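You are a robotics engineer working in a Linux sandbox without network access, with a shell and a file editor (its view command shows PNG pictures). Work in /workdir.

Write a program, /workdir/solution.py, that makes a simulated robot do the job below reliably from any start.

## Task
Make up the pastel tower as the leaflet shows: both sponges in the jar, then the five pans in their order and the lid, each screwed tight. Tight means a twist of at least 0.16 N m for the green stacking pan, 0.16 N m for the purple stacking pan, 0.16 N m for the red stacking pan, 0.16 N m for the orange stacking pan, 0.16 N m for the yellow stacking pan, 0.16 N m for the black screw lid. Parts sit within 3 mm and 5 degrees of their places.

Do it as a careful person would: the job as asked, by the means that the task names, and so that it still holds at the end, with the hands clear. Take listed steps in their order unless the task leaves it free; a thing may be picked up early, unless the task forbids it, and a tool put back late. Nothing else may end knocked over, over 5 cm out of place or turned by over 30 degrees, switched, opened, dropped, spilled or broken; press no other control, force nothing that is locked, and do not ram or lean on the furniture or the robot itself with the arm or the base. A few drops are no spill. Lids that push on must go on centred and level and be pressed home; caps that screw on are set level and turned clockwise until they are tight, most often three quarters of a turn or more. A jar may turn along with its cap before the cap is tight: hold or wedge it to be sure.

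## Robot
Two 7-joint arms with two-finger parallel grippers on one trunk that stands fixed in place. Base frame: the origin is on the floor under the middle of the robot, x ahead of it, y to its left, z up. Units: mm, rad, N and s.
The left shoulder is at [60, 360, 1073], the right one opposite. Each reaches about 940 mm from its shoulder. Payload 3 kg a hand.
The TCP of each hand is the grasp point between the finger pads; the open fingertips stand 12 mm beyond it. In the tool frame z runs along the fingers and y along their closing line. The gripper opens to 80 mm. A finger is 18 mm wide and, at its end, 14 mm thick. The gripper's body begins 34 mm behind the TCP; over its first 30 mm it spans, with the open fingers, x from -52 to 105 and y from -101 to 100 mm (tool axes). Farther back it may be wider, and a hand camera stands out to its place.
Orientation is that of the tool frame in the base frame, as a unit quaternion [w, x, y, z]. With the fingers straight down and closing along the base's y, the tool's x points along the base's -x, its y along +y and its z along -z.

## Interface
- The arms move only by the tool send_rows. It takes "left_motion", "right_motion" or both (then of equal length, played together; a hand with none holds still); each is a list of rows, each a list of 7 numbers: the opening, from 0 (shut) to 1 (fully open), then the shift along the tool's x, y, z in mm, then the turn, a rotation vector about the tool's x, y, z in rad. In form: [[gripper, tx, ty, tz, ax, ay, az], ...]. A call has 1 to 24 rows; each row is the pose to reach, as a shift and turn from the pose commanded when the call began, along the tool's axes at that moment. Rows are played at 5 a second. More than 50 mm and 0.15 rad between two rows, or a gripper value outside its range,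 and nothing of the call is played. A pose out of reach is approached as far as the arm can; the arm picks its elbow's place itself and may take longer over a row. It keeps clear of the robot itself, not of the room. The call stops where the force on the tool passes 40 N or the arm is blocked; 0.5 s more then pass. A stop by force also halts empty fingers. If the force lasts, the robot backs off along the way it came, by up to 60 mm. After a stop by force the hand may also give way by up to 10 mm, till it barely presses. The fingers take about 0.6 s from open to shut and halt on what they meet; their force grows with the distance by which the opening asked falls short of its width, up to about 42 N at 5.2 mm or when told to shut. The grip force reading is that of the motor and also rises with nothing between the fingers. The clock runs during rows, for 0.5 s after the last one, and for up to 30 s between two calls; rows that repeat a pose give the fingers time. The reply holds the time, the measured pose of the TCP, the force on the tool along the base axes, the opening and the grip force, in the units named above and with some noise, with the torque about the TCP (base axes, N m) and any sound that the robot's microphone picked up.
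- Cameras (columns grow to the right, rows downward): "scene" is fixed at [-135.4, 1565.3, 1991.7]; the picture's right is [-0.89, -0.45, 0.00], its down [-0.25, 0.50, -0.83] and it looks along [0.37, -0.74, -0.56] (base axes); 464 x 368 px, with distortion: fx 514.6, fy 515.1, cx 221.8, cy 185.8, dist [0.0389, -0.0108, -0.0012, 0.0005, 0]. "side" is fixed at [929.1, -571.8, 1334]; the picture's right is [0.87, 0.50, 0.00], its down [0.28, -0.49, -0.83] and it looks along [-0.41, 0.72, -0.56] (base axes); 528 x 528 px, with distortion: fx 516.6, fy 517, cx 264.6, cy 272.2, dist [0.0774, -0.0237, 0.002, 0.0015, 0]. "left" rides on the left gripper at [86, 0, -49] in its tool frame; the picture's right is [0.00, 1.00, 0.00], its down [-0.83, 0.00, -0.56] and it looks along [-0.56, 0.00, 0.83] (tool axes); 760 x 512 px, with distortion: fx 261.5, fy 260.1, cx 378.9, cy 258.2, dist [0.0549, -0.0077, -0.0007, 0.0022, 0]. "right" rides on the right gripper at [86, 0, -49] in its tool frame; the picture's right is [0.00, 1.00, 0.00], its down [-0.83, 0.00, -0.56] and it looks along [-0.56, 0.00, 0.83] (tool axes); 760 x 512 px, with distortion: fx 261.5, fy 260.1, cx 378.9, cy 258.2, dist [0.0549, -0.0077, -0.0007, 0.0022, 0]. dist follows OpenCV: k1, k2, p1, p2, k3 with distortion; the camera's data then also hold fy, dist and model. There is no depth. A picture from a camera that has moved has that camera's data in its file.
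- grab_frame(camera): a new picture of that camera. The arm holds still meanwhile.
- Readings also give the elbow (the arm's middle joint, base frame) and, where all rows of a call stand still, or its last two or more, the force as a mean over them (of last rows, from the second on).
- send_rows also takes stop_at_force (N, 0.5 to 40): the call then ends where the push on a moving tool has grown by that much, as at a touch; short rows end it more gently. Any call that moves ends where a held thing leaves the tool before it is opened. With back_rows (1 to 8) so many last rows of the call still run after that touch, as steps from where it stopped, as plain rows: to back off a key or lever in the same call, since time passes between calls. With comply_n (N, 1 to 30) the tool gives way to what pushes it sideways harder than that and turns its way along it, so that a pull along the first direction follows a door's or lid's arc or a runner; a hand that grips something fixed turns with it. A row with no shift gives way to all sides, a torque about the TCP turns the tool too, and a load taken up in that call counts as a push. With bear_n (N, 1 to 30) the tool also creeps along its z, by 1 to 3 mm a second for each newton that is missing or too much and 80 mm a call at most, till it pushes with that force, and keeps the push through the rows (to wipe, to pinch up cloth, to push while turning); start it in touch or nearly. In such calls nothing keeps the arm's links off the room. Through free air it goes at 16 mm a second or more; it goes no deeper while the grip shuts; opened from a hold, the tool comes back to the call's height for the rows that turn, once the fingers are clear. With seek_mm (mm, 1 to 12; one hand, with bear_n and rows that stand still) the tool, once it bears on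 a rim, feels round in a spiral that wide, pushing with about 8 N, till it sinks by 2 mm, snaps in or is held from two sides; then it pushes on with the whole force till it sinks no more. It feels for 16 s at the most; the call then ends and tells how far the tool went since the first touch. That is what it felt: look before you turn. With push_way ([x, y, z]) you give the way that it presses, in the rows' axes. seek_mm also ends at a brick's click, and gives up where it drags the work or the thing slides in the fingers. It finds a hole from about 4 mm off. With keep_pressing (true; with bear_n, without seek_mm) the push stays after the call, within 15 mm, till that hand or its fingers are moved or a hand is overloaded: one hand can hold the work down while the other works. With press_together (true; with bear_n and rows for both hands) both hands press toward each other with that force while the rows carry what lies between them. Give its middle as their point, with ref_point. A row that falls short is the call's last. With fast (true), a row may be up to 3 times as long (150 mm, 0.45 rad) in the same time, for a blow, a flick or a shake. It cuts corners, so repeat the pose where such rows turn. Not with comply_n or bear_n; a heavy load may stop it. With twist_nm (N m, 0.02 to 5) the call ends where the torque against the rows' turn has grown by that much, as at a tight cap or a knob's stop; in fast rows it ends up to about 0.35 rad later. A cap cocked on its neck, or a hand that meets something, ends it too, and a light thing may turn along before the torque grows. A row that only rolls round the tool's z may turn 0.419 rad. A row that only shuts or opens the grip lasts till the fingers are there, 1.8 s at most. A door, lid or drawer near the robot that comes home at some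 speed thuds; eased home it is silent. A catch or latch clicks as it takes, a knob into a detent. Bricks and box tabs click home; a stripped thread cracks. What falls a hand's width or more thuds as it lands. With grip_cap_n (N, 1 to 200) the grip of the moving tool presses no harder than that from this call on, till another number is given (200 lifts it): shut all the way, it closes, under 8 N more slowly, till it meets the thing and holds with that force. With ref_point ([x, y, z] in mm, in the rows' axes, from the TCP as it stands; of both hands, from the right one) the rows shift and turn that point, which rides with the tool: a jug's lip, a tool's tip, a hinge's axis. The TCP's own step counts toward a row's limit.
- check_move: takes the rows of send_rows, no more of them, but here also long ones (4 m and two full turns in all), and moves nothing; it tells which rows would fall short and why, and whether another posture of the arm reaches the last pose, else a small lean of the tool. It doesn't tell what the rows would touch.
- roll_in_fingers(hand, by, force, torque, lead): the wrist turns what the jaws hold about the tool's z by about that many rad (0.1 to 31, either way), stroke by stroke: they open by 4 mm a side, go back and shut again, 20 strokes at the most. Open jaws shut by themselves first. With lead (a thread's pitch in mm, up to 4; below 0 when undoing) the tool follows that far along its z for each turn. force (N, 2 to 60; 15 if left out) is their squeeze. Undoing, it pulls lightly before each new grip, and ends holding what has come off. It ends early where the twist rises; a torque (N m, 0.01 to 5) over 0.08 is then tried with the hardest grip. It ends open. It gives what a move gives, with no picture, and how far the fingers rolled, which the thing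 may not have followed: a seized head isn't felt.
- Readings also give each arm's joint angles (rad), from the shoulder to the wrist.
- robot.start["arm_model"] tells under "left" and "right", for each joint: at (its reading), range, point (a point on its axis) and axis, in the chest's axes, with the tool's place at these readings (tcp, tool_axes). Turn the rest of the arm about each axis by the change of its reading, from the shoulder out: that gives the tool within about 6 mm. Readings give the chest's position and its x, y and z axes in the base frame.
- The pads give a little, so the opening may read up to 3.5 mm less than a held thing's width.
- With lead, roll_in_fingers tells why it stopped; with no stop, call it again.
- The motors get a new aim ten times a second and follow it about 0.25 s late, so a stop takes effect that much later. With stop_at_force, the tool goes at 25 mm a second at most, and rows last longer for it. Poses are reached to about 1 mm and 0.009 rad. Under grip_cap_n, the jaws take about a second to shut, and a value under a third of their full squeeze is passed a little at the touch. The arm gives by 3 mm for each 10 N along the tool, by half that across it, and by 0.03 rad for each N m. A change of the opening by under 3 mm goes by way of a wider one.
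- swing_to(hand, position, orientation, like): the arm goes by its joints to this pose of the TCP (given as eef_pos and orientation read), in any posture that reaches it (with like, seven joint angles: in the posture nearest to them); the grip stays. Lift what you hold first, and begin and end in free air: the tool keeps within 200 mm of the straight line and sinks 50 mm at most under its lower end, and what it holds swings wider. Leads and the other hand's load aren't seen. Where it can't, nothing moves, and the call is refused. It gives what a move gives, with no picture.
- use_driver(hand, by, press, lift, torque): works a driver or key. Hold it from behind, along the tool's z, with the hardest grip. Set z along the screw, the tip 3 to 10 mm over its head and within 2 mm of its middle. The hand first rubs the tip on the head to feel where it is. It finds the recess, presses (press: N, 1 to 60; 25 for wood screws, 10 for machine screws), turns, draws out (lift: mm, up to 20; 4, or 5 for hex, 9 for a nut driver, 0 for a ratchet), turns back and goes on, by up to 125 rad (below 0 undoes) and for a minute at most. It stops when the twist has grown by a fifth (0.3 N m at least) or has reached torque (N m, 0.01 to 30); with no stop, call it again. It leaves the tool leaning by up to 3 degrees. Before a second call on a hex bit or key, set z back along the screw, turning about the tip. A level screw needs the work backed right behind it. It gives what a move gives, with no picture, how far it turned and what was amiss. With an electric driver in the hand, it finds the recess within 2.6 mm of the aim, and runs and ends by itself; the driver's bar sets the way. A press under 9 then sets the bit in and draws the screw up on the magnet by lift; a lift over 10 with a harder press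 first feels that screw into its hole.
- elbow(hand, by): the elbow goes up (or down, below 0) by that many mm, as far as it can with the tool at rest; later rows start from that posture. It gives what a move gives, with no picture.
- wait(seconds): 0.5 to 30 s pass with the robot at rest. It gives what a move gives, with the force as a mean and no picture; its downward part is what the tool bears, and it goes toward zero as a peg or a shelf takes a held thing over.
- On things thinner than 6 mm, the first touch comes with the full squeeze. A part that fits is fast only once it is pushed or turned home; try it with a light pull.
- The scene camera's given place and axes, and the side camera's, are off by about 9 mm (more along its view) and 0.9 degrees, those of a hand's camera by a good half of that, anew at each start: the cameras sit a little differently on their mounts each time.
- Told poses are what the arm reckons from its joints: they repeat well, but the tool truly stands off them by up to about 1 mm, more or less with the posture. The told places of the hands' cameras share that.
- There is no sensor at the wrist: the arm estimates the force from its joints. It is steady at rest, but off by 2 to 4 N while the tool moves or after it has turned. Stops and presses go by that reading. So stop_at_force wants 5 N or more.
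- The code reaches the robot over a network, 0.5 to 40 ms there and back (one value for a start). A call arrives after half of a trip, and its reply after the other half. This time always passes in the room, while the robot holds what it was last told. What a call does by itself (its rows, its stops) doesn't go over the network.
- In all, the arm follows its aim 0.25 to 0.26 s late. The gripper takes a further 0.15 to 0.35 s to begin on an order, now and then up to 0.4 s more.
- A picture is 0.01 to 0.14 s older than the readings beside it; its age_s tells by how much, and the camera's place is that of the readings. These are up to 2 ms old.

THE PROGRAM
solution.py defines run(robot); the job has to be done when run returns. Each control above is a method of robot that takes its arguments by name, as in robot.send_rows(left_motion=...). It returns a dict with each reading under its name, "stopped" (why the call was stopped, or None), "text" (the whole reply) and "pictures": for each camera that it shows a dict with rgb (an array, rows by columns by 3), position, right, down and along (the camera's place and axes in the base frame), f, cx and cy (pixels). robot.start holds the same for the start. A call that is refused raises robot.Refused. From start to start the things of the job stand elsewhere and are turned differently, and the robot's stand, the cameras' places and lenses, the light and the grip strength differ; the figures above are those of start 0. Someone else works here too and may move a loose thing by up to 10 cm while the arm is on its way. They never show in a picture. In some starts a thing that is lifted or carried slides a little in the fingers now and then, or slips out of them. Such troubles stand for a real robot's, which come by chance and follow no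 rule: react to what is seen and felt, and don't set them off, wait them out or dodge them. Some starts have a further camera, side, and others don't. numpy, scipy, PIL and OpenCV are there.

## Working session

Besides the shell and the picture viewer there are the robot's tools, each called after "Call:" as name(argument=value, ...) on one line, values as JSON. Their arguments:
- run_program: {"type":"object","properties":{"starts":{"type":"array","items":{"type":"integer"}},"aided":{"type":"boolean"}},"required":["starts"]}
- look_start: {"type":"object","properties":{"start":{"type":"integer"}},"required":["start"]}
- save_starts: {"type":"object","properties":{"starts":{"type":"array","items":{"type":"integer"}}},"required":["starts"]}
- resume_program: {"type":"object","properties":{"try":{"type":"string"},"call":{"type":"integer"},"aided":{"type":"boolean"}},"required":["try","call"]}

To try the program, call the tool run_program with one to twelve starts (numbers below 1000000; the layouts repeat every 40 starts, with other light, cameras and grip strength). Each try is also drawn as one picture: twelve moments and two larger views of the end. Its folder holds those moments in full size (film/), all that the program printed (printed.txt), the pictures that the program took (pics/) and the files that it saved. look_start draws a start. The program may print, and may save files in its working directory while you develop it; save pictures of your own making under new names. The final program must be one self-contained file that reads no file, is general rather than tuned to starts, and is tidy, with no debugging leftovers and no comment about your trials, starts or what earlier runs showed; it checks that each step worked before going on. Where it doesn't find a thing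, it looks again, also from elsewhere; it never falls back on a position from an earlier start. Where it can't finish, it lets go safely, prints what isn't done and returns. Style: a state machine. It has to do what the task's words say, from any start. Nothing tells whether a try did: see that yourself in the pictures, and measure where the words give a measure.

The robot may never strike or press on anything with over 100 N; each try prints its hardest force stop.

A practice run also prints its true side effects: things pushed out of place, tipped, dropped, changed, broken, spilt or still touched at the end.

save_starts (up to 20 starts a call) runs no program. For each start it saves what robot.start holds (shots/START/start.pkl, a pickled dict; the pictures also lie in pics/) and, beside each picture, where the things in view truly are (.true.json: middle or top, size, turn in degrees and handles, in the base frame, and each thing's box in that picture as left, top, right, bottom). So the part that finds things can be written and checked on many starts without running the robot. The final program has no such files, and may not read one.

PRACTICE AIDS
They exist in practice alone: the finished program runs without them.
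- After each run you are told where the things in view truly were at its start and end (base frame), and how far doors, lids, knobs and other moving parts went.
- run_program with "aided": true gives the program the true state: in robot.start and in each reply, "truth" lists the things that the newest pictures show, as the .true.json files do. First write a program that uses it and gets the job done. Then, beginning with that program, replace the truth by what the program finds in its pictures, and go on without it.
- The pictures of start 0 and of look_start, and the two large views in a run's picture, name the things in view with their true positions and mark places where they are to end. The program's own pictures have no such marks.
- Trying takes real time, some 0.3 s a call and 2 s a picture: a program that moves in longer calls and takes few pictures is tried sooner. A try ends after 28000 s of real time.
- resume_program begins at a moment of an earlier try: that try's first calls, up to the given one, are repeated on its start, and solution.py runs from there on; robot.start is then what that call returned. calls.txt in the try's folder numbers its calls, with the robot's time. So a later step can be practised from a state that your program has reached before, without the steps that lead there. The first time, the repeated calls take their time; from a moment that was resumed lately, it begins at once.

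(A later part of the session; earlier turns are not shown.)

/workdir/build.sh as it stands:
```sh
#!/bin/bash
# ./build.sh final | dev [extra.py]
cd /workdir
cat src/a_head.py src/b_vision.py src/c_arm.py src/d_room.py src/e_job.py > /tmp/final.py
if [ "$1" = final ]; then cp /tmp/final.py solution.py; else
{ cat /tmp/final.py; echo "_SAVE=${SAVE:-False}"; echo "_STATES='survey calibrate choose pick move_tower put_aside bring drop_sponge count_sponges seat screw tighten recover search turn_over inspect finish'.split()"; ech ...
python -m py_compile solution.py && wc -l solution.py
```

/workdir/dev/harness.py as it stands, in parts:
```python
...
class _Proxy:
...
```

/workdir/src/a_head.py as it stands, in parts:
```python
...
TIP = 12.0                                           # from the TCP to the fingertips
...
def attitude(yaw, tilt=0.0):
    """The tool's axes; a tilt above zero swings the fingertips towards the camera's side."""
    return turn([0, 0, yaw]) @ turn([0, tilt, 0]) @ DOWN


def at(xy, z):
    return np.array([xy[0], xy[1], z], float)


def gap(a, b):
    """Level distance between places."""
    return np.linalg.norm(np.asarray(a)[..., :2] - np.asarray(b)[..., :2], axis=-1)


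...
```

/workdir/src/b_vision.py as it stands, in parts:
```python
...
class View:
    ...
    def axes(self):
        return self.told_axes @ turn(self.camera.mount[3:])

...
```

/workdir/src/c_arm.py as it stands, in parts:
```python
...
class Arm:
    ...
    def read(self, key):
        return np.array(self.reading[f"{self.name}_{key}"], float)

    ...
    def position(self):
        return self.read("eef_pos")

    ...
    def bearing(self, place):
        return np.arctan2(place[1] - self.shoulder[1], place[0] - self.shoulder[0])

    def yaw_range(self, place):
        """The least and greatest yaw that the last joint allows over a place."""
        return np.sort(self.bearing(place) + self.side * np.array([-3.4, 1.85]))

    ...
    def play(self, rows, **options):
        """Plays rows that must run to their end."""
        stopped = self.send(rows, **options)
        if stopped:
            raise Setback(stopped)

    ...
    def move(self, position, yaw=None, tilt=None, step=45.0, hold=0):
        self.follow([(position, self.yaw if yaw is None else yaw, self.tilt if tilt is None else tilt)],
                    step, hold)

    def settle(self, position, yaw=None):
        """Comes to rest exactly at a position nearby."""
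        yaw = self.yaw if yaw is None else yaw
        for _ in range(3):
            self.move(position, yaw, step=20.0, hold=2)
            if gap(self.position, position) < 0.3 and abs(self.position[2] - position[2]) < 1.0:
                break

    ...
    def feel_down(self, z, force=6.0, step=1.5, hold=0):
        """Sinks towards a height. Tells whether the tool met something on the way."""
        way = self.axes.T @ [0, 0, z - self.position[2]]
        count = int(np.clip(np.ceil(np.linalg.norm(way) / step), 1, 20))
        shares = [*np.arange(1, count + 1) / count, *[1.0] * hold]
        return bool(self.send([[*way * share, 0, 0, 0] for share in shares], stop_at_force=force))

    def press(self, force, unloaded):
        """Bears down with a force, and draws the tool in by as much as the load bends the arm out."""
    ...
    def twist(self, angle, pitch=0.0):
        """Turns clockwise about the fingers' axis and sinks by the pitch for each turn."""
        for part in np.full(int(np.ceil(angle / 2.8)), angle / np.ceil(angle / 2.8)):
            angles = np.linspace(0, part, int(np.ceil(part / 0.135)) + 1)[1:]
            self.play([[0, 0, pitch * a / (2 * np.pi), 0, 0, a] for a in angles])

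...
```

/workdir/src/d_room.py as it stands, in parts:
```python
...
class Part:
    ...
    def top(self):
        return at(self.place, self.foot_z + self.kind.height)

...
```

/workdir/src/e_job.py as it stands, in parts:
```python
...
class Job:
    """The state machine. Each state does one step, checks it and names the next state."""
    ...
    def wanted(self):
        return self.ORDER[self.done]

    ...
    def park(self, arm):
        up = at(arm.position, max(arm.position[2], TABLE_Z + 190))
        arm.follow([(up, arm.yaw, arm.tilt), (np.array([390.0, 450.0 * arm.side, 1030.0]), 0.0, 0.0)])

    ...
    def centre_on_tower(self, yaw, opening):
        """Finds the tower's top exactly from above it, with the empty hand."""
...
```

```bash
cd /workdir && cut -c1-260 runs/014_start11/printed.txt | sed -n 22,110p; ls runs; ls dev
```

```text
grip purple  t=135/152 p=[667.1 138.5 753.5] yaw=-0 F=[ 0.   1.8 -0.7] Tz=0.12 w=54.6 gf=23.9 
seat         t=144/169 p=[693.2   6.3 770.5] yaw=77 F=[-0.7  0.   0.4] Tz=0.08 w=54.6 gf=23.4 stopped in row 9 (left hand): the force on the too
      set 23.0 ([693.0, 6.0, 750.0], 59.0, 0) ([693.0, 6.0, 766.0], 82.0, 0)
pressed      t=148/177 p=[693.4   6.2 770.4] yaw=77 F=[0.  0.3 4.6] Tz=0.06 w=54.6 gf=24.2 
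run          t=153/184 p=[693.9   5.4 769.4] yaw=-74 F=[ 2.2 -4.2  7.7] Tz=0.03 w=54.6 gf=23.8 
run          t=158/193 p=[693.6   5.1 768.5] yaw=-224 F=[ 2.8 -6.7  6.7] Tz=0.02 w=54.6 gf=23.7 
      ran 98.0 ([693.0, 5.0, 750.0], 44.0, 0) ([693.0, 5.0, 764.0], 142.0, 0)
tips         t=170/206 p=[693.1   4.6 787.9] yaw=-35 F=[-1.4 -0.2  1.4] Tz=0.05 w=39.6 gf=0.1 stopped in row 6 (left hand): the force on the too
pressed      t=177/214 p=[694.9   3.5 787.7] yaw=-35 F=[-10.3   6.1  32.7] Tz=0.03 w=39.6 gf=0.1 
      press 98.0 ([695.0, 4.0, 750.0], 44.0, 0) ([695.0, 4.0, 764.0], 142.0, 0)
drive        t=180/219 p=[695.8   3.4 787.1] yaw=-92 F=[-5.4  1.1 31. ] Tz=0.11 w=39.6 gf=0.1 
      drive 42.0 ([696.0, 3.0, 750.0], 43.0, 0) ([696.0, 3.0, 764.0], 85.0, 0)
drive        t=182/223 p=[696.5   2.3 787. ] yaw=-149 F=[-1.3 -4.2 29.5] Tz=0.23 w=39.6 gf=0.1 
      drive 23.0 ([697.0, 2.0, 750.0], 5.0, 0) ([697.0, 2.0, 764.0], 28.0, 0)
drive        t=185/227 p=[697.    1.4 787.3] yaw=-206 F=[ 1.7 -6.4 29.4] Tz=0.15 w=39.6 gf=0.0 
      drive 23.0 ([697.0, 0.0, 750.0], -52.0, 0) ([697.0, 0.0, 764.0], -29.0, 0)
grip red     t=204/250 p=[ 617.4 -214.7  753.6] yaw=-0 F=[ 7.9 -2.   0.2] Tz=-0.17 w=55.2 gf=23.8 
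seat         t=219/272 p=[694.6   3.1 785.6] yaw=225 F=[-2.2  0.9  1.2] Tz=0.09 w=54.6 gf=21.8 stopped in row 10 (right hand): the force on the t
      set 325.0 ([694.0, 3.0, 764.0], -29.0, 0) ([694.0, 3.0, 780.0], -64.0, 0)
pressed      t=223/280 p=[695.4   3.3 785.5] yaw=225 F=[-4.   0.1  8.2] Tz=0.05 w=54.6 gf=22.9 
run          t=228/289 p=[695.9   3.8 784.5] yaw=74 F=[3.5 0.7 4. ] Tz=-0.12 w=54.6 gf=22.1 
run          t=232/299 p=[695.9   2.6 783.5] yaw=-76 F=[12.6 -5.8  1.6] Tz=-0.33 w=54.6 gf=22.5 
      ran 53.0 ([696.0, 2.0, 764.0], -58.0, 0) ([696.0, 2.0, 779.0], -5.0, 0)
tips         t=246/313 p=[696.2   2.3 801.2] yaw=113 F=[-1.  -1.6  0.9] Tz=0.02 w=40.5 gf=0.1 stopped in row 8 (right hand): the force on the to
pressed      t=254/322 p=[698.3   3.9 800.5] yaw=113 F=[-8.4 -7.2 33.7] Tz=0.08 w=40.5 gf=0.0 
      press 53.0 ([699.0, 4.0, 764.0], -58.0, 0) ([699.0, 4.0, 778.0], -5.0, 0)
drive        t=256/327 p=[699.    4.3 800.2] yaw=56 F=[-5.9 -6.  30.2] Tz=0.08 w=40.5 gf=0.0 
      drive 356.0 ([699.0, 4.0, 764.0], -59.0, 0) ([699.0, 4.0, 778.0], -63.0, 0)
drive        t=259/333 p=[701.7   4.4 800.2] yaw=-1 F=[ 6.8 -5.  28.3] Tz=0.02 w=40.5 gf=0.2 
      drive 325.0 ([702.0, 4.0, 764.0], -84.0, 0) ([702.0, 4.0, 778.0], -119.0, 0)
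drive        t=261/339 p=[701.7   3.1 800. ] yaw=-58 F=[11.  -6.7 27.3] Tz=0.03 w=40.5 gf=0.3 
      drive 324.0 ([701.0, 3.0, 764.0], -140.0, 0) ([701.0, 4.0, 778.0], -176.0, 0)
grip orange  t=277/357 p=[724.4 294.5 753.7] yaw=-0 F=[-2.8  1.7  0. ] Tz=-0.07 w=55.2 gf=24.4 
seat         t=287/374 p=[696.9   3.9 798.8] yaw=77 F=[1.3 0.6 0.8] Tz=0.04 w=55.2 gf=23.8 stopped in row 12 (left hand): the force on the to
      set 267.0 ([697.0, 3.0, 778.0], -176.0, 0) ([697.0, 3.0, 795.0], 91.0, 0)
pressed      t=290/379 p=[697.1   3.7 798.7] yaw=77 F=[-3.1  2.2  7.9] Tz=-0.03 w=55.2 gf=23.5 
run          t=294/388 p=[696.9   3.1 797.7] yaw=-74 F=[ 2.2 -4.1  6.4] Tz=-0.13 w=55.2 gf=24.1 
run          t=299/398 p=[697.3   3.5 796.6] yaw=-224 F=[ 2.4 -5.3  7. ] Tz=-0.13 w=55.2 gf=23.4 
      ran 342.0 ([698.0, 3.0, 778.0], 169.0, 0) ([698.0, 3.0, 792.0], 151.0, 0)
tips         t=312/412 p=[698.8   2.7 816.1] yaw=-35 F=[ 0.7  2.5 -0.5] Tz=0.0 w=40.2 gf=0.1 stopped in row 8 (left hand): the force on the too
pressed      t=319/421 p=[701.    1.4 815.8] yaw=-35 F=[-6.1  6.8 35.1] Tz=-0.08 w=40.2 gf=0.0 
      press 344.0 ([700.0, 1.0, 778.0], 167.0, 0) ([700.0, 1.0, 792.0], 151.0, 0)
drive        t=322/426 p=[700.6   0.7 815.4] yaw=-92 F=[-1.8  1.3 32.9] Tz=0.05 w=40.5 gf=0.3 
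      drive 287.0 ([701.0, 1.0, 778.0], 167.0, 0) ([700.0, 1.0, 792.0], 94.0, 0)
drive        t=324/431 p=[700.7  -0.9 815.1] yaw=-149 F=[-1.7 -2.7 33.4] Tz=0.33 w=40.5 gf=1.0 
      drive 267.0 ([702.0, 0.0, 778.0], 131.0, 0) ([702.0, 0.0, 792.0], 38.0, 0)
drive        t=327/437 p=[700.9  -1.4 815.2] yaw=-207 F=[-0.1  0.1 32.4] Tz=0.33 w=40.5 gf=0.7 
      drive 268.0 ([702.0, -2.0, 778.0], 73.0, 0) ([702.0, -2.0, 792.0], -19.0, 0)
grip yellow  t=347/459 p=[614.5 -45.8 754.1] yaw=-0 F=[ 6.5 -4.1 -1.3] Tz=0.03 w=54.9 gf=24.2 
seat         t=362/483 p=[699.2   1.4 813.3] yaw=224 F=[-0.4  1.2  0.3] Tz=0.08 w=54.9 gf=24.3 stopped in row 11 (right hand): the force on the t
      set 72.0 ([699.0, 1.0, 792.0], -20.0, 0) ([699.0, 1.0, 809.0], 52.0, 0)
pressed      t=368/493 p=[699.7   1.8 813.1] yaw=224 F=[-3.8  0.9  7.5] Tz=0.05 w=54.9 gf=24.3 
run          t=372/503 p=[699.8   1.8 811.8] yaw=74 F=[4.5 1.7 7.2] Tz=-0.16 w=54.9 gf=23.6 
run          t=377/514 p=[700.1   2.2 810.9] yaw=-76 F=[13.2 -3.1  4.7] Tz=-0.33 w=54.9 gf=23.9 
      ran 136.0 ([700.0, 2.0, 792.0], -24.0, 0) ([700.0, 2.0, 806.0], 112.0, 0)
tips         t=390/528 p=[700.8   2.  829.3] yaw=113 F=[ 0.  -0.8  1.4] Tz=0.0 w=39.9 gf=0.0 stopped in row 8 (right hand): the force on the to
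pressed      t=398/538 p=[701.8   3.2 828.9] yaw=113 F=[-8.1 -6.1 33.5] Tz=0.01 w=40.8 gf=1.8 
      press 136.0 ([701.0, 3.0, 792.0], -24.0, 0) ([701.0, 3.0, 806.0], 112.0, 0)
drive        t=401/544 p=[703.    3.5 828.5] yaw=56 F=[-2.2 -6.  31.6] Tz=0.01 w=40.8 gf=1.4 
      drive 81.0 ([702.0, 4.0, 792.0], -26.0, 0) ([702.0, 4.0, 806.0], 55.0, 0)
drive        t=403/550 p=[704.8   3.6 828.3] yaw=-2 F=[10.9 -4.4 28.4] Tz=-0.02 w=40.5 gf=1.0 
      drive 72.0 ([705.0, 5.0, 792.0], -74.0, 0) ([705.0, 5.0, 806.0], -2.0, 0)
drive        t=406/555 p=[704.6   3.5 828.3] yaw=-59 F=[11.7 -5.6 29.3] Tz=-0.17 w=40.5 gf=1.6 
      drive 72.0 ([705.0, 5.0, 792.0], -131.0, 0) ([705.0, 5.0, 806.0], -59.0, 0)
grip black   t=418/570 p=[804.7 -89.9 753.3] yaw=0 F=[ 7.9 -3.1 -2.2] Tz=-0.27 w=54.6 gf=24.1 
seat         t=433/584 p=[674.7  79.2 817.7] yaw=225 F=[0.  2.2 0. ] Tz=-0.07 w=0.0 gf=12.5 
      set 298.0 ([702.0, 3.0, 806.0], -59.0, 0) ([822.0, -157.0, 747.0], -121.0, 180)
pressed      t=441/592 p=[674.7  79.5 800.4] yaw=225 F=[-0.3  1.1  0. ] Tz=0.11 w=0.0 gf=13.6 
run          t=446/595 p=[674.2  79.5 798.6] yaw=74 F=[ 3.4  1.6 -1.8] Tz=0.03 w=0.0 gf=13.1 
run          t=450/598 p=[673.9  79.2 798.4] yaw=-76 F=[13.7 -2.5 -5.1] Tz=-0.3 w=0.0 gf=12.8 
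      ran 298.0 ([702.0, 3.0, 806.0], -59.0, 0) ([822.0, -157.0, 747.0], -121.0, 180)
tips         t=465/612 p=[ 823.  -157.5  765.9] yaw=113 F=[-0.3 -0.4  1.6] Tz=0.11 w=40.2 gf=0.3 stopped in row 10 (right hand): the force on the t
pressed      t=473/621 p=[ 826.5 -156.1  765.2] yaw=113 F=[-3.1 -1.4 30.3] Tz=0.05 w=40.2 gf=0.1 
      press 298.0 ([702.0, 3.0, 806.0], -59.0, 0) ([826.0, -156.0, 746.0], -121.0, 180)
drive        t=475/626 p=[ 827.9 -156.3  765.4] yaw=55 F=[ 2.  -3.8 29.4] Tz=0.01 w=40.2 gf=0.4 
      drive 241.0 ([702.0, 3.0, 806.0], -59.0, 0) ([827.0, -155.0, 746.0], -178.0, 180)
drive        t=478/631 p=[ 827.8 -155.5  765.5] yaw=-1 F=[ 8.9 -4.3 28.9] Tz=-0.08 w=40.2 gf=0.5 
      drive 184.0 ([702.0, 3.0, 806.0], -59.0, 0) ([829.0, -154.0, 746.0], 125.0, 180)
drive        t=480/635 p=[ 827.7 -157.   765.3] yaw=-59 F=[13.9 -6.4 29.8] Tz=-0.19 w=40.2 gf=0.5 
      drive 127.0 ([702.0, 3.0, 806.0], -59.0, 0) ([829.0, -157.0, 746.0], 68.0, 180)
calls 309 642.0629231929779
002_start1
004_start0
005_start25
006_start25
007_start25
008_start25
009_start25
010_start25
011_start25
012_start0
012_start1
012_start10
012_start11
012_start2
012_start3
012_start4
012_start5
012_start6
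012_start7
012_start8
012_start9
013_start11
014_start11
015_start0
015_start11
015_start27
015_start7
arm.py
c1.py
e1.py
e2.py
e3.py
e4.py
e5.py
e6.py
e7.py
e8.py
e9.py
geo.py
harness.py
joints.py
lay.py
lib.py
mont.py
o1.py
t1.py
t2.py
t3.py
t4.py
t5.py
vt.py
```

```bash
cd /workdir && cat > dev/x1.py <<'E'

def _rel(job,lo,hi):
    rep=job.arm.robot.grab_frame(camera=job.arm.name)
    T={a:t for a,t in _TRUTH['now']}
    if lo not in T or hi not in T: return None
    return (T[hi]['yaw']-T[lo]['yaw'])%360, T[lo]['yaw'], T[lo]['centre'][:2], T[hi]['centre'][2]
def _swing(job,arm,pos,yaw):
    q=np.roll(Rotation.from_matrix(attitude(yaw)).as_quat(),1)
    b=arm.bearing(pos)
    like=[arm.side*-b,0.4,0,1.8,0,0.9,arm.side*(yaw-b)]
    t=arm.reading['time_s']
    arm.reading=arm.robot.swing_to(hand=arm.name,position=[float(x) for x in pos],orientation=[float(x) for x in q],like=[float(x) for x in like])
    print('swing',arm.name,np.round(like,2).tolist(),arm.read('joint angles').tolist(),arm.position,round(np.degrees(arm.yaw)),round(arm.reading['time_s']-t,1))
def run(robot):
    job=Job(_Proxy(robot)); _JOB[0]=job
    st=job.survey
    while st!=job.choose: st=st()
    job.done=2; job.loose=[p for p in job.loose]
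    for n,comp in enumerate((1,0)):
        st=job.choose; lo=job.tower.kind.name; hi=job.wanted.name
        for _ in range(30):
            if st==job.seat: print('before',_rel(job,lo,hi))
            if st==job.screw: print('touched',_rel(job,lo,hi))
            if st==job.tighten: break
            st=st()
        arm,tower=job.arm,job.tower
        least,most=arm.yaw_range(tower.place)
        print('ran',_rel(job,lo,hi))
        for forces in ((10,10,10,10,10,10),(10,16,22,28,33,37)):
            _swing(job,arm,at(tower.place,960),most-0.05)
            job.centre_on_tower(most-0.05,40.0)
            arm.settle(tower.top+[0,0,TIP+6]); un=arm.push
            arm.feel_down(tower.top[2]+TIP-5)
            for F in forces:
                if comp: arm.press(F,un)
                else:
                    for _ in range(5):
                        miss=F-(arm.push-un)
                        if abs(miss)<1.5: break
                        arm.play([[0,0,0.36*miss*s,0,0,0] for s in (0.4,0.8,1,1,1,1,1)])
                try: arm.twist(0.8)
                except Setback as e: print('stop')
                print(F,round(arm.push-un,1),arm.read('ft_torque')[2],_rel(job,lo,hi))
            arm.play([[0,0,-5.0*k,0,0,0] for k in range(1,9)])
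            print('free',round(arm.push-un,1),arm.read('ft_torque')[2],_rel(job,lo,hi))
            tower.place=arm.position[:2]
            arm.move(at(arm.position,930))
        job.done+=1; job.to_tighten=False
    for arm in job.arms: _swing(job,arm,np.array([420,450*arm.side,1030.]),0.0)
E
./build.sh dev dev/x1.py
```

```text
1178 solution.py
```

Call:
run_program(starts=[1,3], aided=true)

```text
start 1: the program ran to its end; ended at 388 s after 232 calls; force stops 0; side effects: none; picture: runs/016_start1/film.png
truly, at the start (base frame, mm): sponge jar middle [679.0, -218.0, 757.0], turned 150.0 degrees; round tinting sponge middle [629.0, 7.0, 747.0], turned -113.0 degrees; round tinting sponge middle [773.0, -190.0, 747.0], turned -108.0 degrees; green stacking pan middle [677.0, -81.0, 750.0], turned 2.0 degrees; purple stacking pan middle [727.0, 155.0, 750.0], turned 44.0 degrees; red stacking pan middle [560.0, 183.0, 750.0], turned -142.0 degrees; orange stacking pan middle [762.0, -68.0, 750.0], turned -169.0 degrees; yellow stacking pan middle [758.0, 48.0, 750.0], turned 162.0 degrees; black screw lid middle [576.0, -124.0, 746.0], turned 70.0 degrees; small petal middle [592.0, 400.0, 772.0], turned 0.0 degrees; crepe leaf middle [714.0, 415.0, 770.0], turned 0.0 degrees; small petal middle [592.0, 450.0, 772.0], turned 0.0 degrees
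truly, at the end (base frame, mm): sponge jar middle [566.0, 37.0, 757.0], turned 79.0 degrees; round tinting sponge middle [629.0, 7.0, 747.0], turned -113.0 degrees; round tinting sponge middle [773.0, -190.0, 747.0], turned -108.0 degrees; green stacking pan middle [566.0, 37.0, 778.0], turned -67.0 degrees; purple stacking pan middle [566.0, 37.0, 792.0], turned -14.0 degrees; red stacking pan middle [560.0, 183.0, 750.0], turned -142.0 degrees; orange stacking pan middle [762.0, -68.0, 750.0], turned -169.0 degrees; yellow stacking pan middle [758.0, 48.0, 750.0], turned 162.0 degrees; black screw lid middle [576.0, -124.0, 746.0], turned 70.0 degrees; small petal middle [592.0, 450.0, 772.0], turned 0.0 degrees; small petal middle [592.0, 500.0, 772.0], turned 0.0 degrees; small petal middle [592.0, 400.0, 772.0], turned 0.0 degrees; small petal middle [592.0, 550.0, 772.0], turned 0.0 degrees; petal drying bar middle [578.0, 500.0, 750.0], turned -90.0 degrees; small petal middle [592.0, 600.0, 772.0], turned 0.0 degrees; crepe leaf middle [714.0, 485.0, 770.0], turned 0.0 degrees
The green pan has slid in the fingers; it is taken afresh.
before (213.0, 150.0, [571.0, 40.0], 787.0)
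touched (214.0, 149.0, [571.0, 40.0], 780.0)
ran (47.0, 133.0, [571.0, 41.0], 779.0)
swing right [0.67, 0.4, 0.0, 1.8, 0.0, 0.9, -3.35] [0.611, 0.417, 0.059, 1.791, -0.028, 0.93, -3.334] [571.3  41.  960. ] 230 7.9
10 7.3 0.01 (1.0, 133.0, [571.0, 41.0], 779.0)
10 6.8 0.01 (317.0, 131.0, [571.0, 40.0], 778.0)
10 10.0 -0.16 (272.0, 130.0, [570.0, 40.0], 778.0)
10 9.1 -0.13 (238.0, 119.0, [569.0, 41.0], 778.0)
10 9.5 -0.16 (237.0, 74.0, [569.0, 42.0], 778.0)
10 10.3 -0.14 (237.0, 29.0, [570.0, 42.0], 778.0)
free 0.7 -0.09 (237.0, 29.0, [569.0, 42.0], 778.0)
swing right [0.67, 0.4, 0.0, 1.8, 0.0, 0.9, -3.35] [0.653, 0.412, 0.016, 1.796, -0.005, 0.937, -3.349] [568.1  41.  960.5] 230 6.7
10 8.2 -0.16 (237.0, -17.0, [570.0, 42.0], 778.0)
16 15.2 -0.02 (235.0, -61.0, [570.0, 43.0], 778.0)
22 20.9 0.01 (231.0, -102.0, [571.0, 43.0], 778.0)
28 28.5 0.2 (225.0, -142.0, [571.0, 42.0], 778.0)
33 33.3 0.03 (223.0, 175.0, [572.0, 42.0], 778.0)
37 39.6 0.04 (219.0, 133.0, [571.0, 40.0], 778.0)
free 1.9 -0.08 (219.0, 133.0, [566.0, 39.0], 778.0)
before (52.0, -8.0, [566.0, 39.0], 802.0)
touched (52.0, -8.0, [566.0, 39.0], 795.0)
ran (227.0, -53.0, [565.0, 39.0], 793.0)
swing left [0.57, 0.4, 0.0, 1.8, 0.0, 0.9, 1.8] [0.754, 0.281, -0.195, 2.005, 0.068, 0.86, 1.756] [564.6  39.  959.7] 71 7.6
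10 10.2 0.11 (182.0, -54.0, [566.0, 39.0], 793.0)
10 4.3 0.08 (136.0, -54.0, [566.0, 39.0], 792.0)
10 7.9 0.53 (91.0, -54.0, [566.0, 39.0], 792.0)
10 8.5 0.57 (74.0, -83.0, [567.0, 38.0], 792.0)
10 10.6 0.48 (73.0, -128.0, [567.0, 38.0], 792.0)
10 12.9 0.61 (72.0, -173.0, [566.0, 37.0], 792.0)
free -4.9 0.48 (72.0, -173.0, [565.0, 38.0], 792.0)
swing left [0.56, 0.4, 0.0, 1.8, 0.0, 0.9, 1.8] [0.724, 0.276, -0.166, 2.009, 0.056, 0.862, 1.765] [564.5  39.9 960.6] 71 6.6
10 5.9 0.05 (73.0, 141.0, [566.0, 37.0], 792.0)
16 17.1 0.22 (70.0, 98.0, [568.0, 37.0], 792.0)
22 21.1 0.46 (66.0, 57.0, [569.0, 36.0], 792.0)
28 28.0 0.47 (62.0, 15.0, [569.0, 35.0], 792.0)
33 30.9 0.6 (52.0, -21.0, [569.0, 35.0], 792.0)
37 35.5 0.69 (53.0, -67.0, [570.0, 34.0], 791.0)
free -4.8 0.42 (53.0, -67.0, [566.0, 37.0], 792.0)
swing left [-0.24, 0.4, 0.0, 1.8, 0.0, 0.9, -0.24] [-0.253, -0.499, 0.009, 2.681, 0.0, 0.958, -0.243] [ 420.1  450.1 1029.8] 0 3.9
swing right [-0.24, 0.4, 0.0, 1.8, 0.0, 0.9, -0.24] [-0.236, -0.499, -0.009, 2.683, -0.007, 0.958, -0.239] [ 419.6 -450.7 1029.9] 0 132.4

start 3: the program ran to its end; ended at 384 s after 231 calls; force stops 0; side effects: none; picture: runs/016_start3/film.png
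truly, at the start (base frame, mm): sponge jar middle [603.0, -162.0, 757.0], turned 0.0 degrees; round tinting sponge middle [710.0, -131.0, 747.0], turned 166.0 degrees; round tinting sponge middle [506.0, -103.0, 747.0], turned -152.0 degrees; green stacking pan middle [757.0, -318.0, 750.0], turned -37.0 degrees; purple stacking pan middle [776.0, 5.0, 750.0], turned 131.0 degrees; red stacking pan middle [531.0, -284.0, 750.0], turned -15.0 degrees; orange stacking pan middle [738.0, 100.0, 750.0], turned -100.0 degrees; yellow stacking pan middle [565.0, 17.0, 750.0], turned 74.0 degrees; black screw lid middle [665.0, -270.0, 746.0], turned 177.0 degrees; small petal middle [542.0, 300.0, 772.0], turned 0.0 degrees; crepe leaf middle [664.0, 315.0, 770.0], turned 0.0 degrees; small petal middle [542.0, 350.0, 772.0], turned 0.0 degrees; small petal middle [542.0, 400.0, 772.0], turned 0.0 degrees; crepe leaf middle [664.0, 385.0, 770.0], turned 0.0 degrees; petal drying bar middle [638.0, 350.0, 750.0], turned -90.0 degrees; petal drying bar middle [528.0, 400.0, 750.0], turned -90.0 degrees
truly, at the end (base frame, mm): sponge jar middle [589.0, -145.0, 757.0], turned -93.0 degrees; round tinting sponge middle [710.0, -131.0, 747.0], turned 166.0 degrees; round tinting sponge middle [506.0, -103.0, 747.0], turned -152.0 degrees; green stacking pan middle [589.0, -145.0, 778.0], turned -120.0 degrees; purple stacking pan middle [589.0, -145.0, 792.0], turned 63.0 degrees; red stacking pan middle [531.0, -284.0, 750.0], turned -15.0 degrees; orange stacking pan middle [738.0, 100.0, 750.0], turned -100.0 degrees; yellow stacking pan middle [565.0, 17.0, 750.0], turned 74.0 degrees; black screw lid middle [665.0, -270.0, 746.0], turned 177.0 degrees; small petal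 middle [542.0, 450.0, 772.0], turned 0.0 degrees; small petal middle [542.0, 400.0, 772.0], turned 0.0 degrees; small petal middle [542.0, 500.0, 772.0], turned 0.0 degrees; small petal middle [542.0, 350.0, 772.0], turned 0.0 degrees; petal drying bar middle [528.0, 400.0, 750.0], turned -90.0 degrees; small petal middle [542.0, 300.0, 772.0], turned 0.0 degrees; crepe leaf middle [664.0, 385.0, 770.0], turned 0.0 degrees
 [591.0, -140.0], 788.0)
touched (326.0, 1.0, [591.0, -141.0], 780.0)
ran (153.0, -9.0, [591.0, -139.0], 779.0)
swing right [0.39, 0.4, 0.0, 1.8, 0.0, 0.9, -3.35] [0.096, 0.225, 0.305, 2.093, -0.091, 0.84, -3.292] [ 591.2 -139.6  960.2] 215 7.8
10 8.6 0.02 (107.0, -9.0, [591.0, -139.0], 779.0)
10 8.5 0.1 (63.0, -11.0, [592.0, -139.0], 778.0)
10 11.1 0.0 (18.0, -12.0, [591.0, -140.0], 778.0)
10 13.0 0.17 (350.0, -29.0, [591.0, -141.0], 778.0)
10 10.2 0.17 (350.0, -75.0, [590.0, -140.0], 778.0)
10 10.9 0.3 (350.0, -121.0, [589.0, -140.0], 778.0)
free 5.0 0.16 (350.0, -121.0, [589.0, -140.0], 778.0)
swing right [0.39, 0.4, 0.0, 1.8, 0.0, 0.9, -3.35] [0.168, 0.215, 0.23, 2.103, -0.065, 0.831, -3.309] [ 589.6 -141.   959.9] 215 6.7
10 10.2 0.15 (350.0, -166.0, [590.0, -140.0], 778.0)
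16 16.3 -0.06 (347.0, 151.0, [591.0, -140.0], 778.0)
22 21.1 0.1 (342.0, 110.0, [591.0, -139.0], 778.0)
28 29.0 0.43 (338.0, 69.0, [592.0, -139.0], 778.0)
33 36.3 0.33 (335.0, 26.0, [593.0, -140.0], 778.0)
37 38.0 0.35 (334.0, -19.0, [592.0, -141.0], 778.0)
free 5.8 -0.04 (334.0, -19.0, [588.0, -142.0], 778.0)
before (176.0, -45.0, [588.0, -142.0], 802.0)
touched (176.0, -45.0, [588.0, -142.0], 794.0)
ran (327.0, -75.0, [588.0, -143.0], 793.0)
swing left [0.76, 0.4, 0.0, 1.8, 0.0, 0.9, 1.8] [0.862, 0.679, -0.138, 1.367, 0.093, 1.105, 1.754] [ 588.1 -142.1  960.2] 60 7.5
10 11.2 -0.11 (281.0, -75.0, [589.0, -143.0], 793.0)
10 10.7 -0.39 (237.0, -76.0, [589.0, -143.0], 792.0)
10 9.9 -0.4 (202.0, -87.0, [589.0, -143.0], 792.0)
10 11.0 -0.56 (201.0, -132.0, [590.0, -143.0], 792.0)
10 11.7 -0.52 (201.0, -178.0, [590.0, -143.0], 792.0)
10 9.9 -0.49 (200.0, 137.0, [590.0, -144.0], 792.0)
free 2.2 -0.7 (200.0, 137.0, [589.0, -143.0], 792.0)
swing left [0.76, 0.4, 0.0, 1.8, 0.0, 0.9, 1.8] [0.848, 0.677, -0.12, 1.368, 0.084, 1.105, 1.754] [ 587.8 -141.9  959.7] 59 6.7
10 7.8 -0.2 (201.0, 91.0, [590.0, -145.0], 792.0)
16 17.3 -0.2 (196.0, 50.0, [591.0, -145.0], 792.0)
22 20.7 -0.27 (193.0, 7.0, [592.0, -146.0], 792.0)
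28 27.7 -0.43 (188.0, -34.0, [592.0, -147.0], 792.0)
33 33.1 -0.5 (185.0, -76.0, [592.0, -148.0], 792.0)
37 35.5 -0.37 (183.0, -120.0, [593.0, -148.0], 792.0)
free 1.0 -0.7 (183.0, -120.0, [589.0, -145.0], 792.0)
swing left [-0.24, 0.4, 0.0, 1.8, 0.0, 0.9, -0.24] [-0.258, -0.499, 0.012, 2.681, 0.005, 0.958, -0.246] [ 419.5  450.4 1029.9] 0 4.0
swing right [-0.24, 0.4, 0.0, 1.8, 0.0, 0.9, -0.24] [-0.237, -0.499, -0.005, 2.681, -0.007, 0.96, -0.237] [ 420.3 -449.6 1030.1] 0 143.3
```

```bash
cd /workdir && cat > dev/x2.py <<'E'

def _tz(arm,n=10):
    v=[]
    for _ in range(n):
        arm.play([[0]*6]); v.append([arm.read('ft_torque')[2],arm.read('ft_force')[2]])
    return np.mean(v,0)
def run(robot):
    job=Job(_Proxy(robot)); _JOB[0]=job
    t=[x for x in robot.start['truth'] if x['name']=='sponge jar']
    if not t: print('no jar'); return
    p=np.array(t[0]['centre'][:2])
    arm=job.arms[0 if p[1]>0 else 1]; job.arm=arm
    job.park(job.arms[1 if p[1]>0 else 0])
    arm.opening=40.0
    b=arm.bearing(p)
    for yaw in (b-0.7,b+0.7):
        arm.move(at(p,880),yaw,hold=2)
        for F,way in ((31,0),(31,1),(31,-1),(15,1),(15,-1)):
            arm.settle(at(p,774+TIP+6)); un=arm.push
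            arm.feel_down(774+TIP-5)
            arm.press(F,un)
            if way: arm.play([[0,0,0,0,0,way*0.1*k] for k in range(1,5)])
            a=_tz(arm); p=arm.position[:2]
            inward=(arm.shoulder-arm.position)[:2]/gap(arm.shoulder,arm.position)
            w=arm.axes.T@(-0.7*F*at(0.1*inward,-1))
            arm.play([[*w*s,0,0,0] for s in (0.3,0.6,1,1)])
            c=_tz(arm)
            print(F,way,f'dT {a[0]-c[0]:.3f} dF {a[1]-c[1]:.1f} per N {(a[0]-c[0])/(a[1]-c[1]):.4f}')
            arm.robot.grab_frame(camera=arm.name); T={a:t for a,t in _TRUTH['now']}
            if 'jar' in T: p=np.array(T['jar']['centre'][:2])
E
./build.sh dev dev/x2.py
```

```text
1159 solution.py
```

Call:
run_program(starts=[0,7,11,27,9], aided=true)

```text
start 0: the program ran to its end; ended at 297 s after 305 calls; force stops 0; side effects: none; picture: runs/017_start0/film.png
truly, at the start (base frame, mm): sponge jar middle [683.0, -200.0, 757.0], turned -109.0 degrees; round tinting sponge middle [517.0, 8.0, 747.0], turned 89.0 degrees; round tinting sponge middle [772.0, 138.0, 747.0], turned 65.0 degrees; green stacking pan middle [797.0, -71.0, 750.0], turned -74.0 degrees; purple stacking pan middle [647.0, 72.0, 750.0], turned -175.0 degrees; red stacking pan middle [580.0, -143.0, 750.0], turned -175.0 degrees; orange stacking pan middle [668.0, 272.0, 750.0], turned 48.0 degrees; yellow stacking pan middle [571.0, 201.0, 750.0], turned 46.0 degrees; black screw lid middle [709.0, -69.0, 746.0], turned 31.0 degrees; small petal middle [542.0, 450.0, 772.0], turned 0.0 degrees; crepe leaf middle [664.0, 465.0, 770.0], turned 0.0 degrees; small petal middle [542.0, 500.0, 772.0], turned 0.0 degrees; crepe leaf middle [664.0, 535.0, 770.0],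 turned 0.0 degrees; petal drying bar middle [638.0, 500.0, 750.0], turned -90.0 degrees; small petal middle [542.0, 550.0, 772.0], turned 0.0 degrees; petal drying bar middle [528.0, 550.0, 750.0], turned -90.0 degrees
truly, at the end (base frame, mm): sponge jar middle [673.0, -204.0, 757.0], turned -109.0 degrees; round tinting sponge middle [517.0, 8.0, 747.0], turned 89.0 degrees; round tinting sponge middle [772.0, 138.0, 747.0], turned 65.0 degrees; green stacking pan middle [797.0, -71.0, 750.0], turned -74.0 degrees; purple stacking pan middle [647.0, 72.0, 750.0], turned -175.0 degrees; red stacking pan middle [580.0, -143.0, 750.0], turned -175.0 degrees; orange stacking pan middle [668.0, 272.0, 750.0], turned 48.0 degrees; yellow stacking pan middle [571.0, 201.0, 750.0], turned 46.0 degrees; black screw lid middle [709.0, -69.0, 746.0], turned 31.0 degrees; small petal middle [542.0, 450.0, 772.0], turned 0.0 degrees; small petal middle [542.0, 500.0, 772.0], turned 0.0 degrees; small petal middle [542.0, 550.0, 772.0], turned 0.0 degrees; small petal middle [542.0, 600.0, 772.0], turned 0.0 degrees; petal drying bar middle [528.0, 550.0, 750.0], turned -90.0 degrees; small petal middle [542.0, 650.0, 772.0], turned 0.0 degrees; crepe leaf middle [664.0, 465.0, 770.0], turned 0.0 degrees
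31 0 dT 0.157 dF 32.3 per N 0.0049
31 1 dT -0.015 dF 32.0 per N -0.0005
31 -1 dT 0.070 dF 31.8 per N 0.0022
15 1 dT -0.036 dF 12.2 per N -0.0029
15 -1 dT -0.143 dF 15.0 per N -0.0095
31 0 dT -0.024 dF 28.7 per N -0.0008
31 1 dT 0.230 dF 27.2 per N 0.0084
31 -1 dT 0.105 dF 29.8 per N 0.0035
15 1 dT 0.201 dF 14.9 per N 0.0135
15 -1 dT 0.139 dF 13.4 per N 0.0103

start 7: the program ran to its end; ended at 305 s after 304 calls; force stops 0; side effects: none; picture: runs/017_start7/film.png
truly, at the start (base frame, mm): sponge jar middle [652.0, -29.0, 757.0], turned -151.0 degrees; round tinting sponge middle [550.0, -52.0, 747.0], turned -62.0 degrees; round tinting sponge middle [410.0, -121.0, 747.0], turned -51.0 degrees; green stacking pan middle [557.0, -165.0, 750.0], turned -52.0 degrees; purple stacking pan middle [520.0, 249.0, 750.0], turned -140.0 degrees; red stacking pan middle [401.0, -16.0, 750.0], turned -112.0 degrees; orange stacking pan middle [518.0, 50.0, 750.0], turned 31.0 degrees; yellow stacking pan middle [669.0, 101.0, 750.0], turned 174.0 degrees; black screw lid middle [652.0, -177.0, 746.0], turned -76.0 degrees; crepe leaf middle [564.0, 415.0, 770.0], turned 0.0 degrees; leaflet middle [860.0, 92.0, 873.0], turned -102.0 degrees; small petal middle [442.0, 400.0, 772.0], turned 0.0 degrees; petal drying bar middle [538.0, 450.0, 750.0], turned -90.0 degrees; crepe leaf middle [564.0, 485.0, 770.0], turned 0.0 degrees; small petal middle [442.0, 450.0, 772.0], turned 0.0 degrees; small petal middle [442.0, 500.0, 772.0], turned 0.0 degrees
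truly, at the end (base frame, mm): sponge jar middle [641.0, -32.0, 757.0], turned -152.0 degrees; round tinting sponge middle [550.0, -52.0, 747.0], turned -62.0 degrees; round tinting sponge middle [410.0, -121.0, 747.0], turned -51.0 degrees; green stacking pan middle [557.0, -165.0, 750.0], turned -52.0 degrees; purple stacking pan middle [520.0, 249.0, 750.0], turned -140.0 degrees; red stacking pan middle [401.0, -16.0, 750.0], turned -112.0 degrees; orange stacking pan middle [518.0, 50.0, 750.0], turned 31.0 degrees; yellow stacking pan middle [669.0, 101.0, 750.0], turned 174.0 degrees; black screw lid middle [652.0, -177.0, 746.0], turned -76.0 degrees; leaflet middle [860.0, 92.0, 873.0], turned -102.0 degrees; small petal middle [442.0, 450.0, 772.0], turned 0.0 degrees; small petal middle [442.0, 500.0, 772.0], turned 0.0 degrees; small petal middle [442.0, 400.0, 772.0], turned 0.0 degrees; small petal middle [442.0, 550.0, 772.0], turned 0.0 degrees; petal drying bar middle [428.0, 500.0, 750.0], turned -90.0 degrees; small petal middle [442.0, 600.0, 772.0], turned 0.0 degrees
31 0 dT 0.150 dF 30.6 per N 0.0049
31 1 dT 0.165 dF 30.5 per N 0.0054
31 -1 dT 0.088 dF 31.5 per N 0.0028
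15 1 dT 0.224 dF 12.5 per N 0.0179
15 -1 dT 0.002 dF 15.7 per N 0.0001
31 0 dT 0.297 dF 26.7 per N 0.0111
31 1 dT 0.045 dF 29.6 per N 0.0015
31 -1 dT 0.139 dF 34.1 per N 0.0041
15 1 dT 0.154 dF 13.7 per N 0.0113
15 -1 dT -0.060 dF 15.5 per N -0.0039

start 11: the program ran to its end; ended at 287 s after 293 calls; force stops 0; side effects: none; picture: runs/017_start11/film.png
truly, at the start (base frame, mm): sponge jar middle [563.0, 152.0, 757.0], turned 99.0 degrees; round tinting sponge middle [698.0, -153.0, 747.0], turned 23.0 degrees; round tinting sponge middle [625.0, 45.0, 747.0], turned -44.0 degrees; green stacking pan middle [722.0, -62.0, 750.0], turned 89.0 degrees; purple stacking pan middle [667.0, 139.0, 750.0], turned 6.0 degrees; red stacking pan middle [618.0, -215.0, 750.0], turned 64.0 degrees; orange stacking pan middle [724.0, 294.0, 750.0], turned 15.0 degrees; yellow stacking pan middle [615.0, -46.0, 750.0], turned -172.0 degrees; black screw lid middle [805.0, -90.0, 746.0], turned -172.0 degrees; small petal middle [592.0, 400.0, 772.0], turned 0.0 degrees; small petal middle [592.0, 450.0, 772.0], turned 0.0 degrees; small petal middle [592.0, 500.0, 772.0], turned 0.0 degrees; crepe leaf middle [714.0, 415.0, 770.0], turned 0.0 degrees; petal drying bar middle [578.0, 500.0, 750.0], turned -90.0 degrees; crepe leaf middle [714.0, 485.0, 770.0], turned 0.0 degrees; small petal middle [592.0, 550.0, 772.0], turned 0.0 degrees
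truly, at the end (base frame, mm): sponge jar middle [551.0, 153.0, 757.0], turned 99.0 degrees; round tinting sponge middle [698.0, -153.0, 747.0], turned 23.0 degrees; round tinting sponge middle [625.0, 45.0, 747.0], turned -44.0 degrees; green stacking pan middle [722.0, -62.0, 750.0], turned 89.0 degrees; purple stacking pan middle [667.0, 139.0, 750.0], turned 6.0 degrees; red stacking pan middle [618.0, -215.0, 750.0], turned 64.0 degrees; orange stacking pan middle [724.0, 294.0, 750.0], turned 15.0 degrees; yellow stacking pan middle [615.0, -46.0, 750.0], turned -172.0 degrees; black screw lid middle [805.0, -90.0, 746.0], turned -172.0 degrees; small petal middle [592.0, 400.0, 772.0], turned 0.0 degrees; small petal middle [592.0, 450.0, 772.0], turned 0.0 degrees; crepe leaf middle [714.0, 415.0, 770.0], turned 0.0 degrees; petal drying bar middle [688.0, 450.0, 750.0], turned -90.0 degrees; small petal middle [592.0, 500.0, 772.0], turned 0.0 degrees; petal drying bar middle [578.0, 500.0, 750.0], turned -90.0 degrees; crepe leaf middle [714.0, 485.0, 770.0], turned 0.0 degrees
31 0 dT 0.188 dF 30.6 per N 0.0062
31 1 dT 0.145 dF 32.6 per N 0.0044
31 -1 dT 0.032 dF 29.6 per N 0.0011
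15 1 dT 0.095 dF 14.3 per N 0.0066
15 -1 dT -0.011 dF 16.4 per N -0.0007
31 0 dT 0.139 dF 33.5 per N 0.0041
31 1 dT 0.097 dF 26.8 per N 0.0036
31 -1 dT 0.103 dF 35.5 per N 0.0029
15 1 dT 0.043 dF 17.4 per N 0.0025
15 -1 dT 0.254 dF 14.6 per N 0.0174

start 27: the program ran to its end; ended at 304 s after 303 calls; force stops 0; side effects: none; picture: runs/017_start27/film.png
truly, at the start (base frame, mm): sponge jar middle [740.0, 105.0, 757.0], turned 32.0 degrees; round tinting sponge middle [619.0, 23.0, 747.0], turned -68.0 degrees; round tinting sponge middle [732.0, -62.0, 747.0], turned 178.0 degrees; green stacking pan middle [707.0, -220.0, 750.0], turned -79.0 degrees; purple stacking pan middle [643.0, -51.0, 750.0], turned -104.0 degrees; red stacking pan middle [612.0, -209.0, 750.0], turned 106.0 degrees; orange stacking pan middle [797.0, 276.0, 750.0], turned 52.0 degrees; yellow stacking pan middle [860.0, 10.0, 750.0], turned 161.0 degrees; black screw lid middle [817.0, -80.0, 746.0], turned -52.0 degrees; small petal middle [642.0, 400.0, 772.0], turned 0.0 degrees; small petal middle [642.0, 450.0, 772.0], turned 0.0 degrees; small petal middle [642.0, 500.0, 772.0], turned 0.0 degrees; crepe leaf middle [764.0, 415.0, 770.0], turned 0.0 degrees; petal drying bar middle [628.0, 500.0, 750.0], turned -90.0 degrees; crepe leaf middle [764.0, 485.0, 770.0], turned 0.0 degrees; small petal middle [642.0, 550.0, 772.0], turned 0.0 degrees
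truly, at the end (base frame, mm): sponge jar middle [728.0, 106.0, 757.0], turned 32.0 degrees; round tinting sponge middle [619.0, 23.0, 747.0], turned -68.0 degrees; round tinting sponge middle [732.0, -62.0, 747.0], turned 178.0 degrees; green stacking pan middle [707.0, -220.0, 750.0], turned -79.0 degrees; purple stacking pan middle [643.0, -51.0, 750.0], turned -104.0 degrees; red stacking pan middle [612.0, -209.0, 750.0], turned 106.0 degrees; orange stacking pan middle [797.0, 276.0, 750.0], turned 52.0 degrees; yellow stacking pan middle [860.0, 10.0, 750.0], turned 161.0 degrees; black screw lid middle [817.0, -80.0, 746.0], turned -52.0 degrees; small petal middle [642.0, 400.0, 772.0], turned 0.0 degrees; crepe leaf middle [764.0, 415.0, 770.0], turned 0.0 degrees; leaflet middle [1050.0, 52.0, 873.0], turned -94.0 degrees; petal drying bar middle [738.0, 450.0, 750.0], turned -90.0 degrees; small petal middle [642.0, 450.0, 772.0], turned 0.0 degrees; crepe leaf middle [764.0, 485.0, 770.0], turned 0.0 degrees; small petal middle [642.0, 500.0, 772.0], turned 0.0 degrees
31 0 dT 0.060 dF 33.2 per N 0.0018
31 1 dT -0.026 dF 28.2 per N -0.0009
31 -1 dT -0.089 dF 28.1 per N -0.0032
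15 1 dT -0.032 dF 14.6 per N -0.0022
15 -1 dT -0.065 dF 15.1 per N -0.0043
31 0 dT -0.027 dF 30.6 per N -0.0009
31 1 dT 0.059 dF 28.8 per N 0.0020
31 -1 dT -0.037 dF 31.6 per N -0.0012
15 1 dT -0.096 dF 13.4 per N -0.0072
15 -1 dT 0.004 dF 13.8 per N 0.0003

start 9: the program ran to its end; ended at 301 s after 302 calls; force stops 0; side effects: none; picture: runs/017_start9/film.png
truly, at the start (base frame, mm): sponge jar middle [654.0, -158.0, 757.0], turned 31.0 degrees; round tinting sponge middle [693.0, -66.0, 747.0], turned 135.0 degrees; round tinting sponge middle [753.0, -185.0, 747.0], turned 6.0 degrees; green stacking pan middle [842.0, -338.0, 750.0], turned 160.0 degrees; purple stacking pan middle [593.0, -368.0, 750.0], turned -116.0 degrees; red stacking pan middle [586.0, -253.0, 750.0], turned 27.0 degrees; orange stacking pan middle [528.0, 42.0, 750.0], turned 2.0 degrees; yellow stacking pan middle [723.0, 183.0, 750.0], turned -1.0 degrees; black screw lid middle [549.0, -55.0, 746.0], turned 26.0 degrees; small petal middle [542.0, 250.0, 772.0], turned 0.0 degrees; small petal middle [542.0, 300.0, 772.0], turned 0.0 degrees; crepe leaf middle [664.0, 265.0, 770.0], turned 0.0 degrees; small petal middle [542.0, 350.0, 772.0], turned 0.0 degrees; petal drying bar middle [638.0, 300.0, 750.0], turned -90.0 degrees; petal drying bar middle [528.0, 350.0, 750.0], turned -90.0 degrees; crepe leaf middle [664.0, 335.0, 770.0], turned 0.0 degrees
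truly, at the end (base frame, mm): sponge jar middle [646.0, -159.0, 757.0], turned 32.0 degrees; round tinting sponge middle [693.0, -66.0, 747.0], turned 135.0 degrees; round tinting sponge middle [753.0, -185.0, 747.0], turned 6.0 degrees; green stacking pan middle [842.0, -338.0, 750.0], turned 160.0 degrees; purple stacking pan middle [593.0, -368.0, 750.0], turned -116.0 degrees; red stacking pan middle [586.0, -253.0, 750.0], turned 27.0 degrees; orange stacking pan middle [528.0, 42.0, 750.0], turned 2.0 degrees; yellow stacking pan middle [723.0, 183.0, 750.0], turned -1.0 degrees; black screw lid middle [549.0, -55.0, 746.0], turned 26.0 degrees; small petal middle [542.0, 450.0, 772.0], turned 0.0 degrees; small petal middle [542.0, 400.0, 772.0], turned 0.0 degrees; small petal middle [542.0, 350.0, 772.0], turned 0.0 degrees; small petal middle [542.0, 300.0, 772.0], turned 0.0 degrees; petal drying bar middle [528.0, 350.0, 750.0], turned -90.0 degrees; leaflet middle [971.0, -40.0, 873.0], turned -86.0 degrees; small petal middle [542.0, 250.0, 772.0], turned 0.0 degrees
31 0 dT -0.103 dF 32.0 per N -0.0032
31 1 dT -0.071 dF 31.2 per N -0.0023
31 -1 dT -0.030 dF 28.4 per N -0.0011
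15 1 dT -0.012 dF 14.0 per N -0.0009
15 -1 dT 0.078 dF 16.0 per N 0.0049
31 0 dT -0.026 dF 27.5 per N -0.0009
31 1 dT 0.137 dF 28.9 per N 0.0047
31 -1 dT -0.107 dF 30.1 per N -0.0036
15 1 dT -0.050 dF 14.2 per N -0.0035
15 -1 dT -0.051 dF 13.1 per N -0.0039
```

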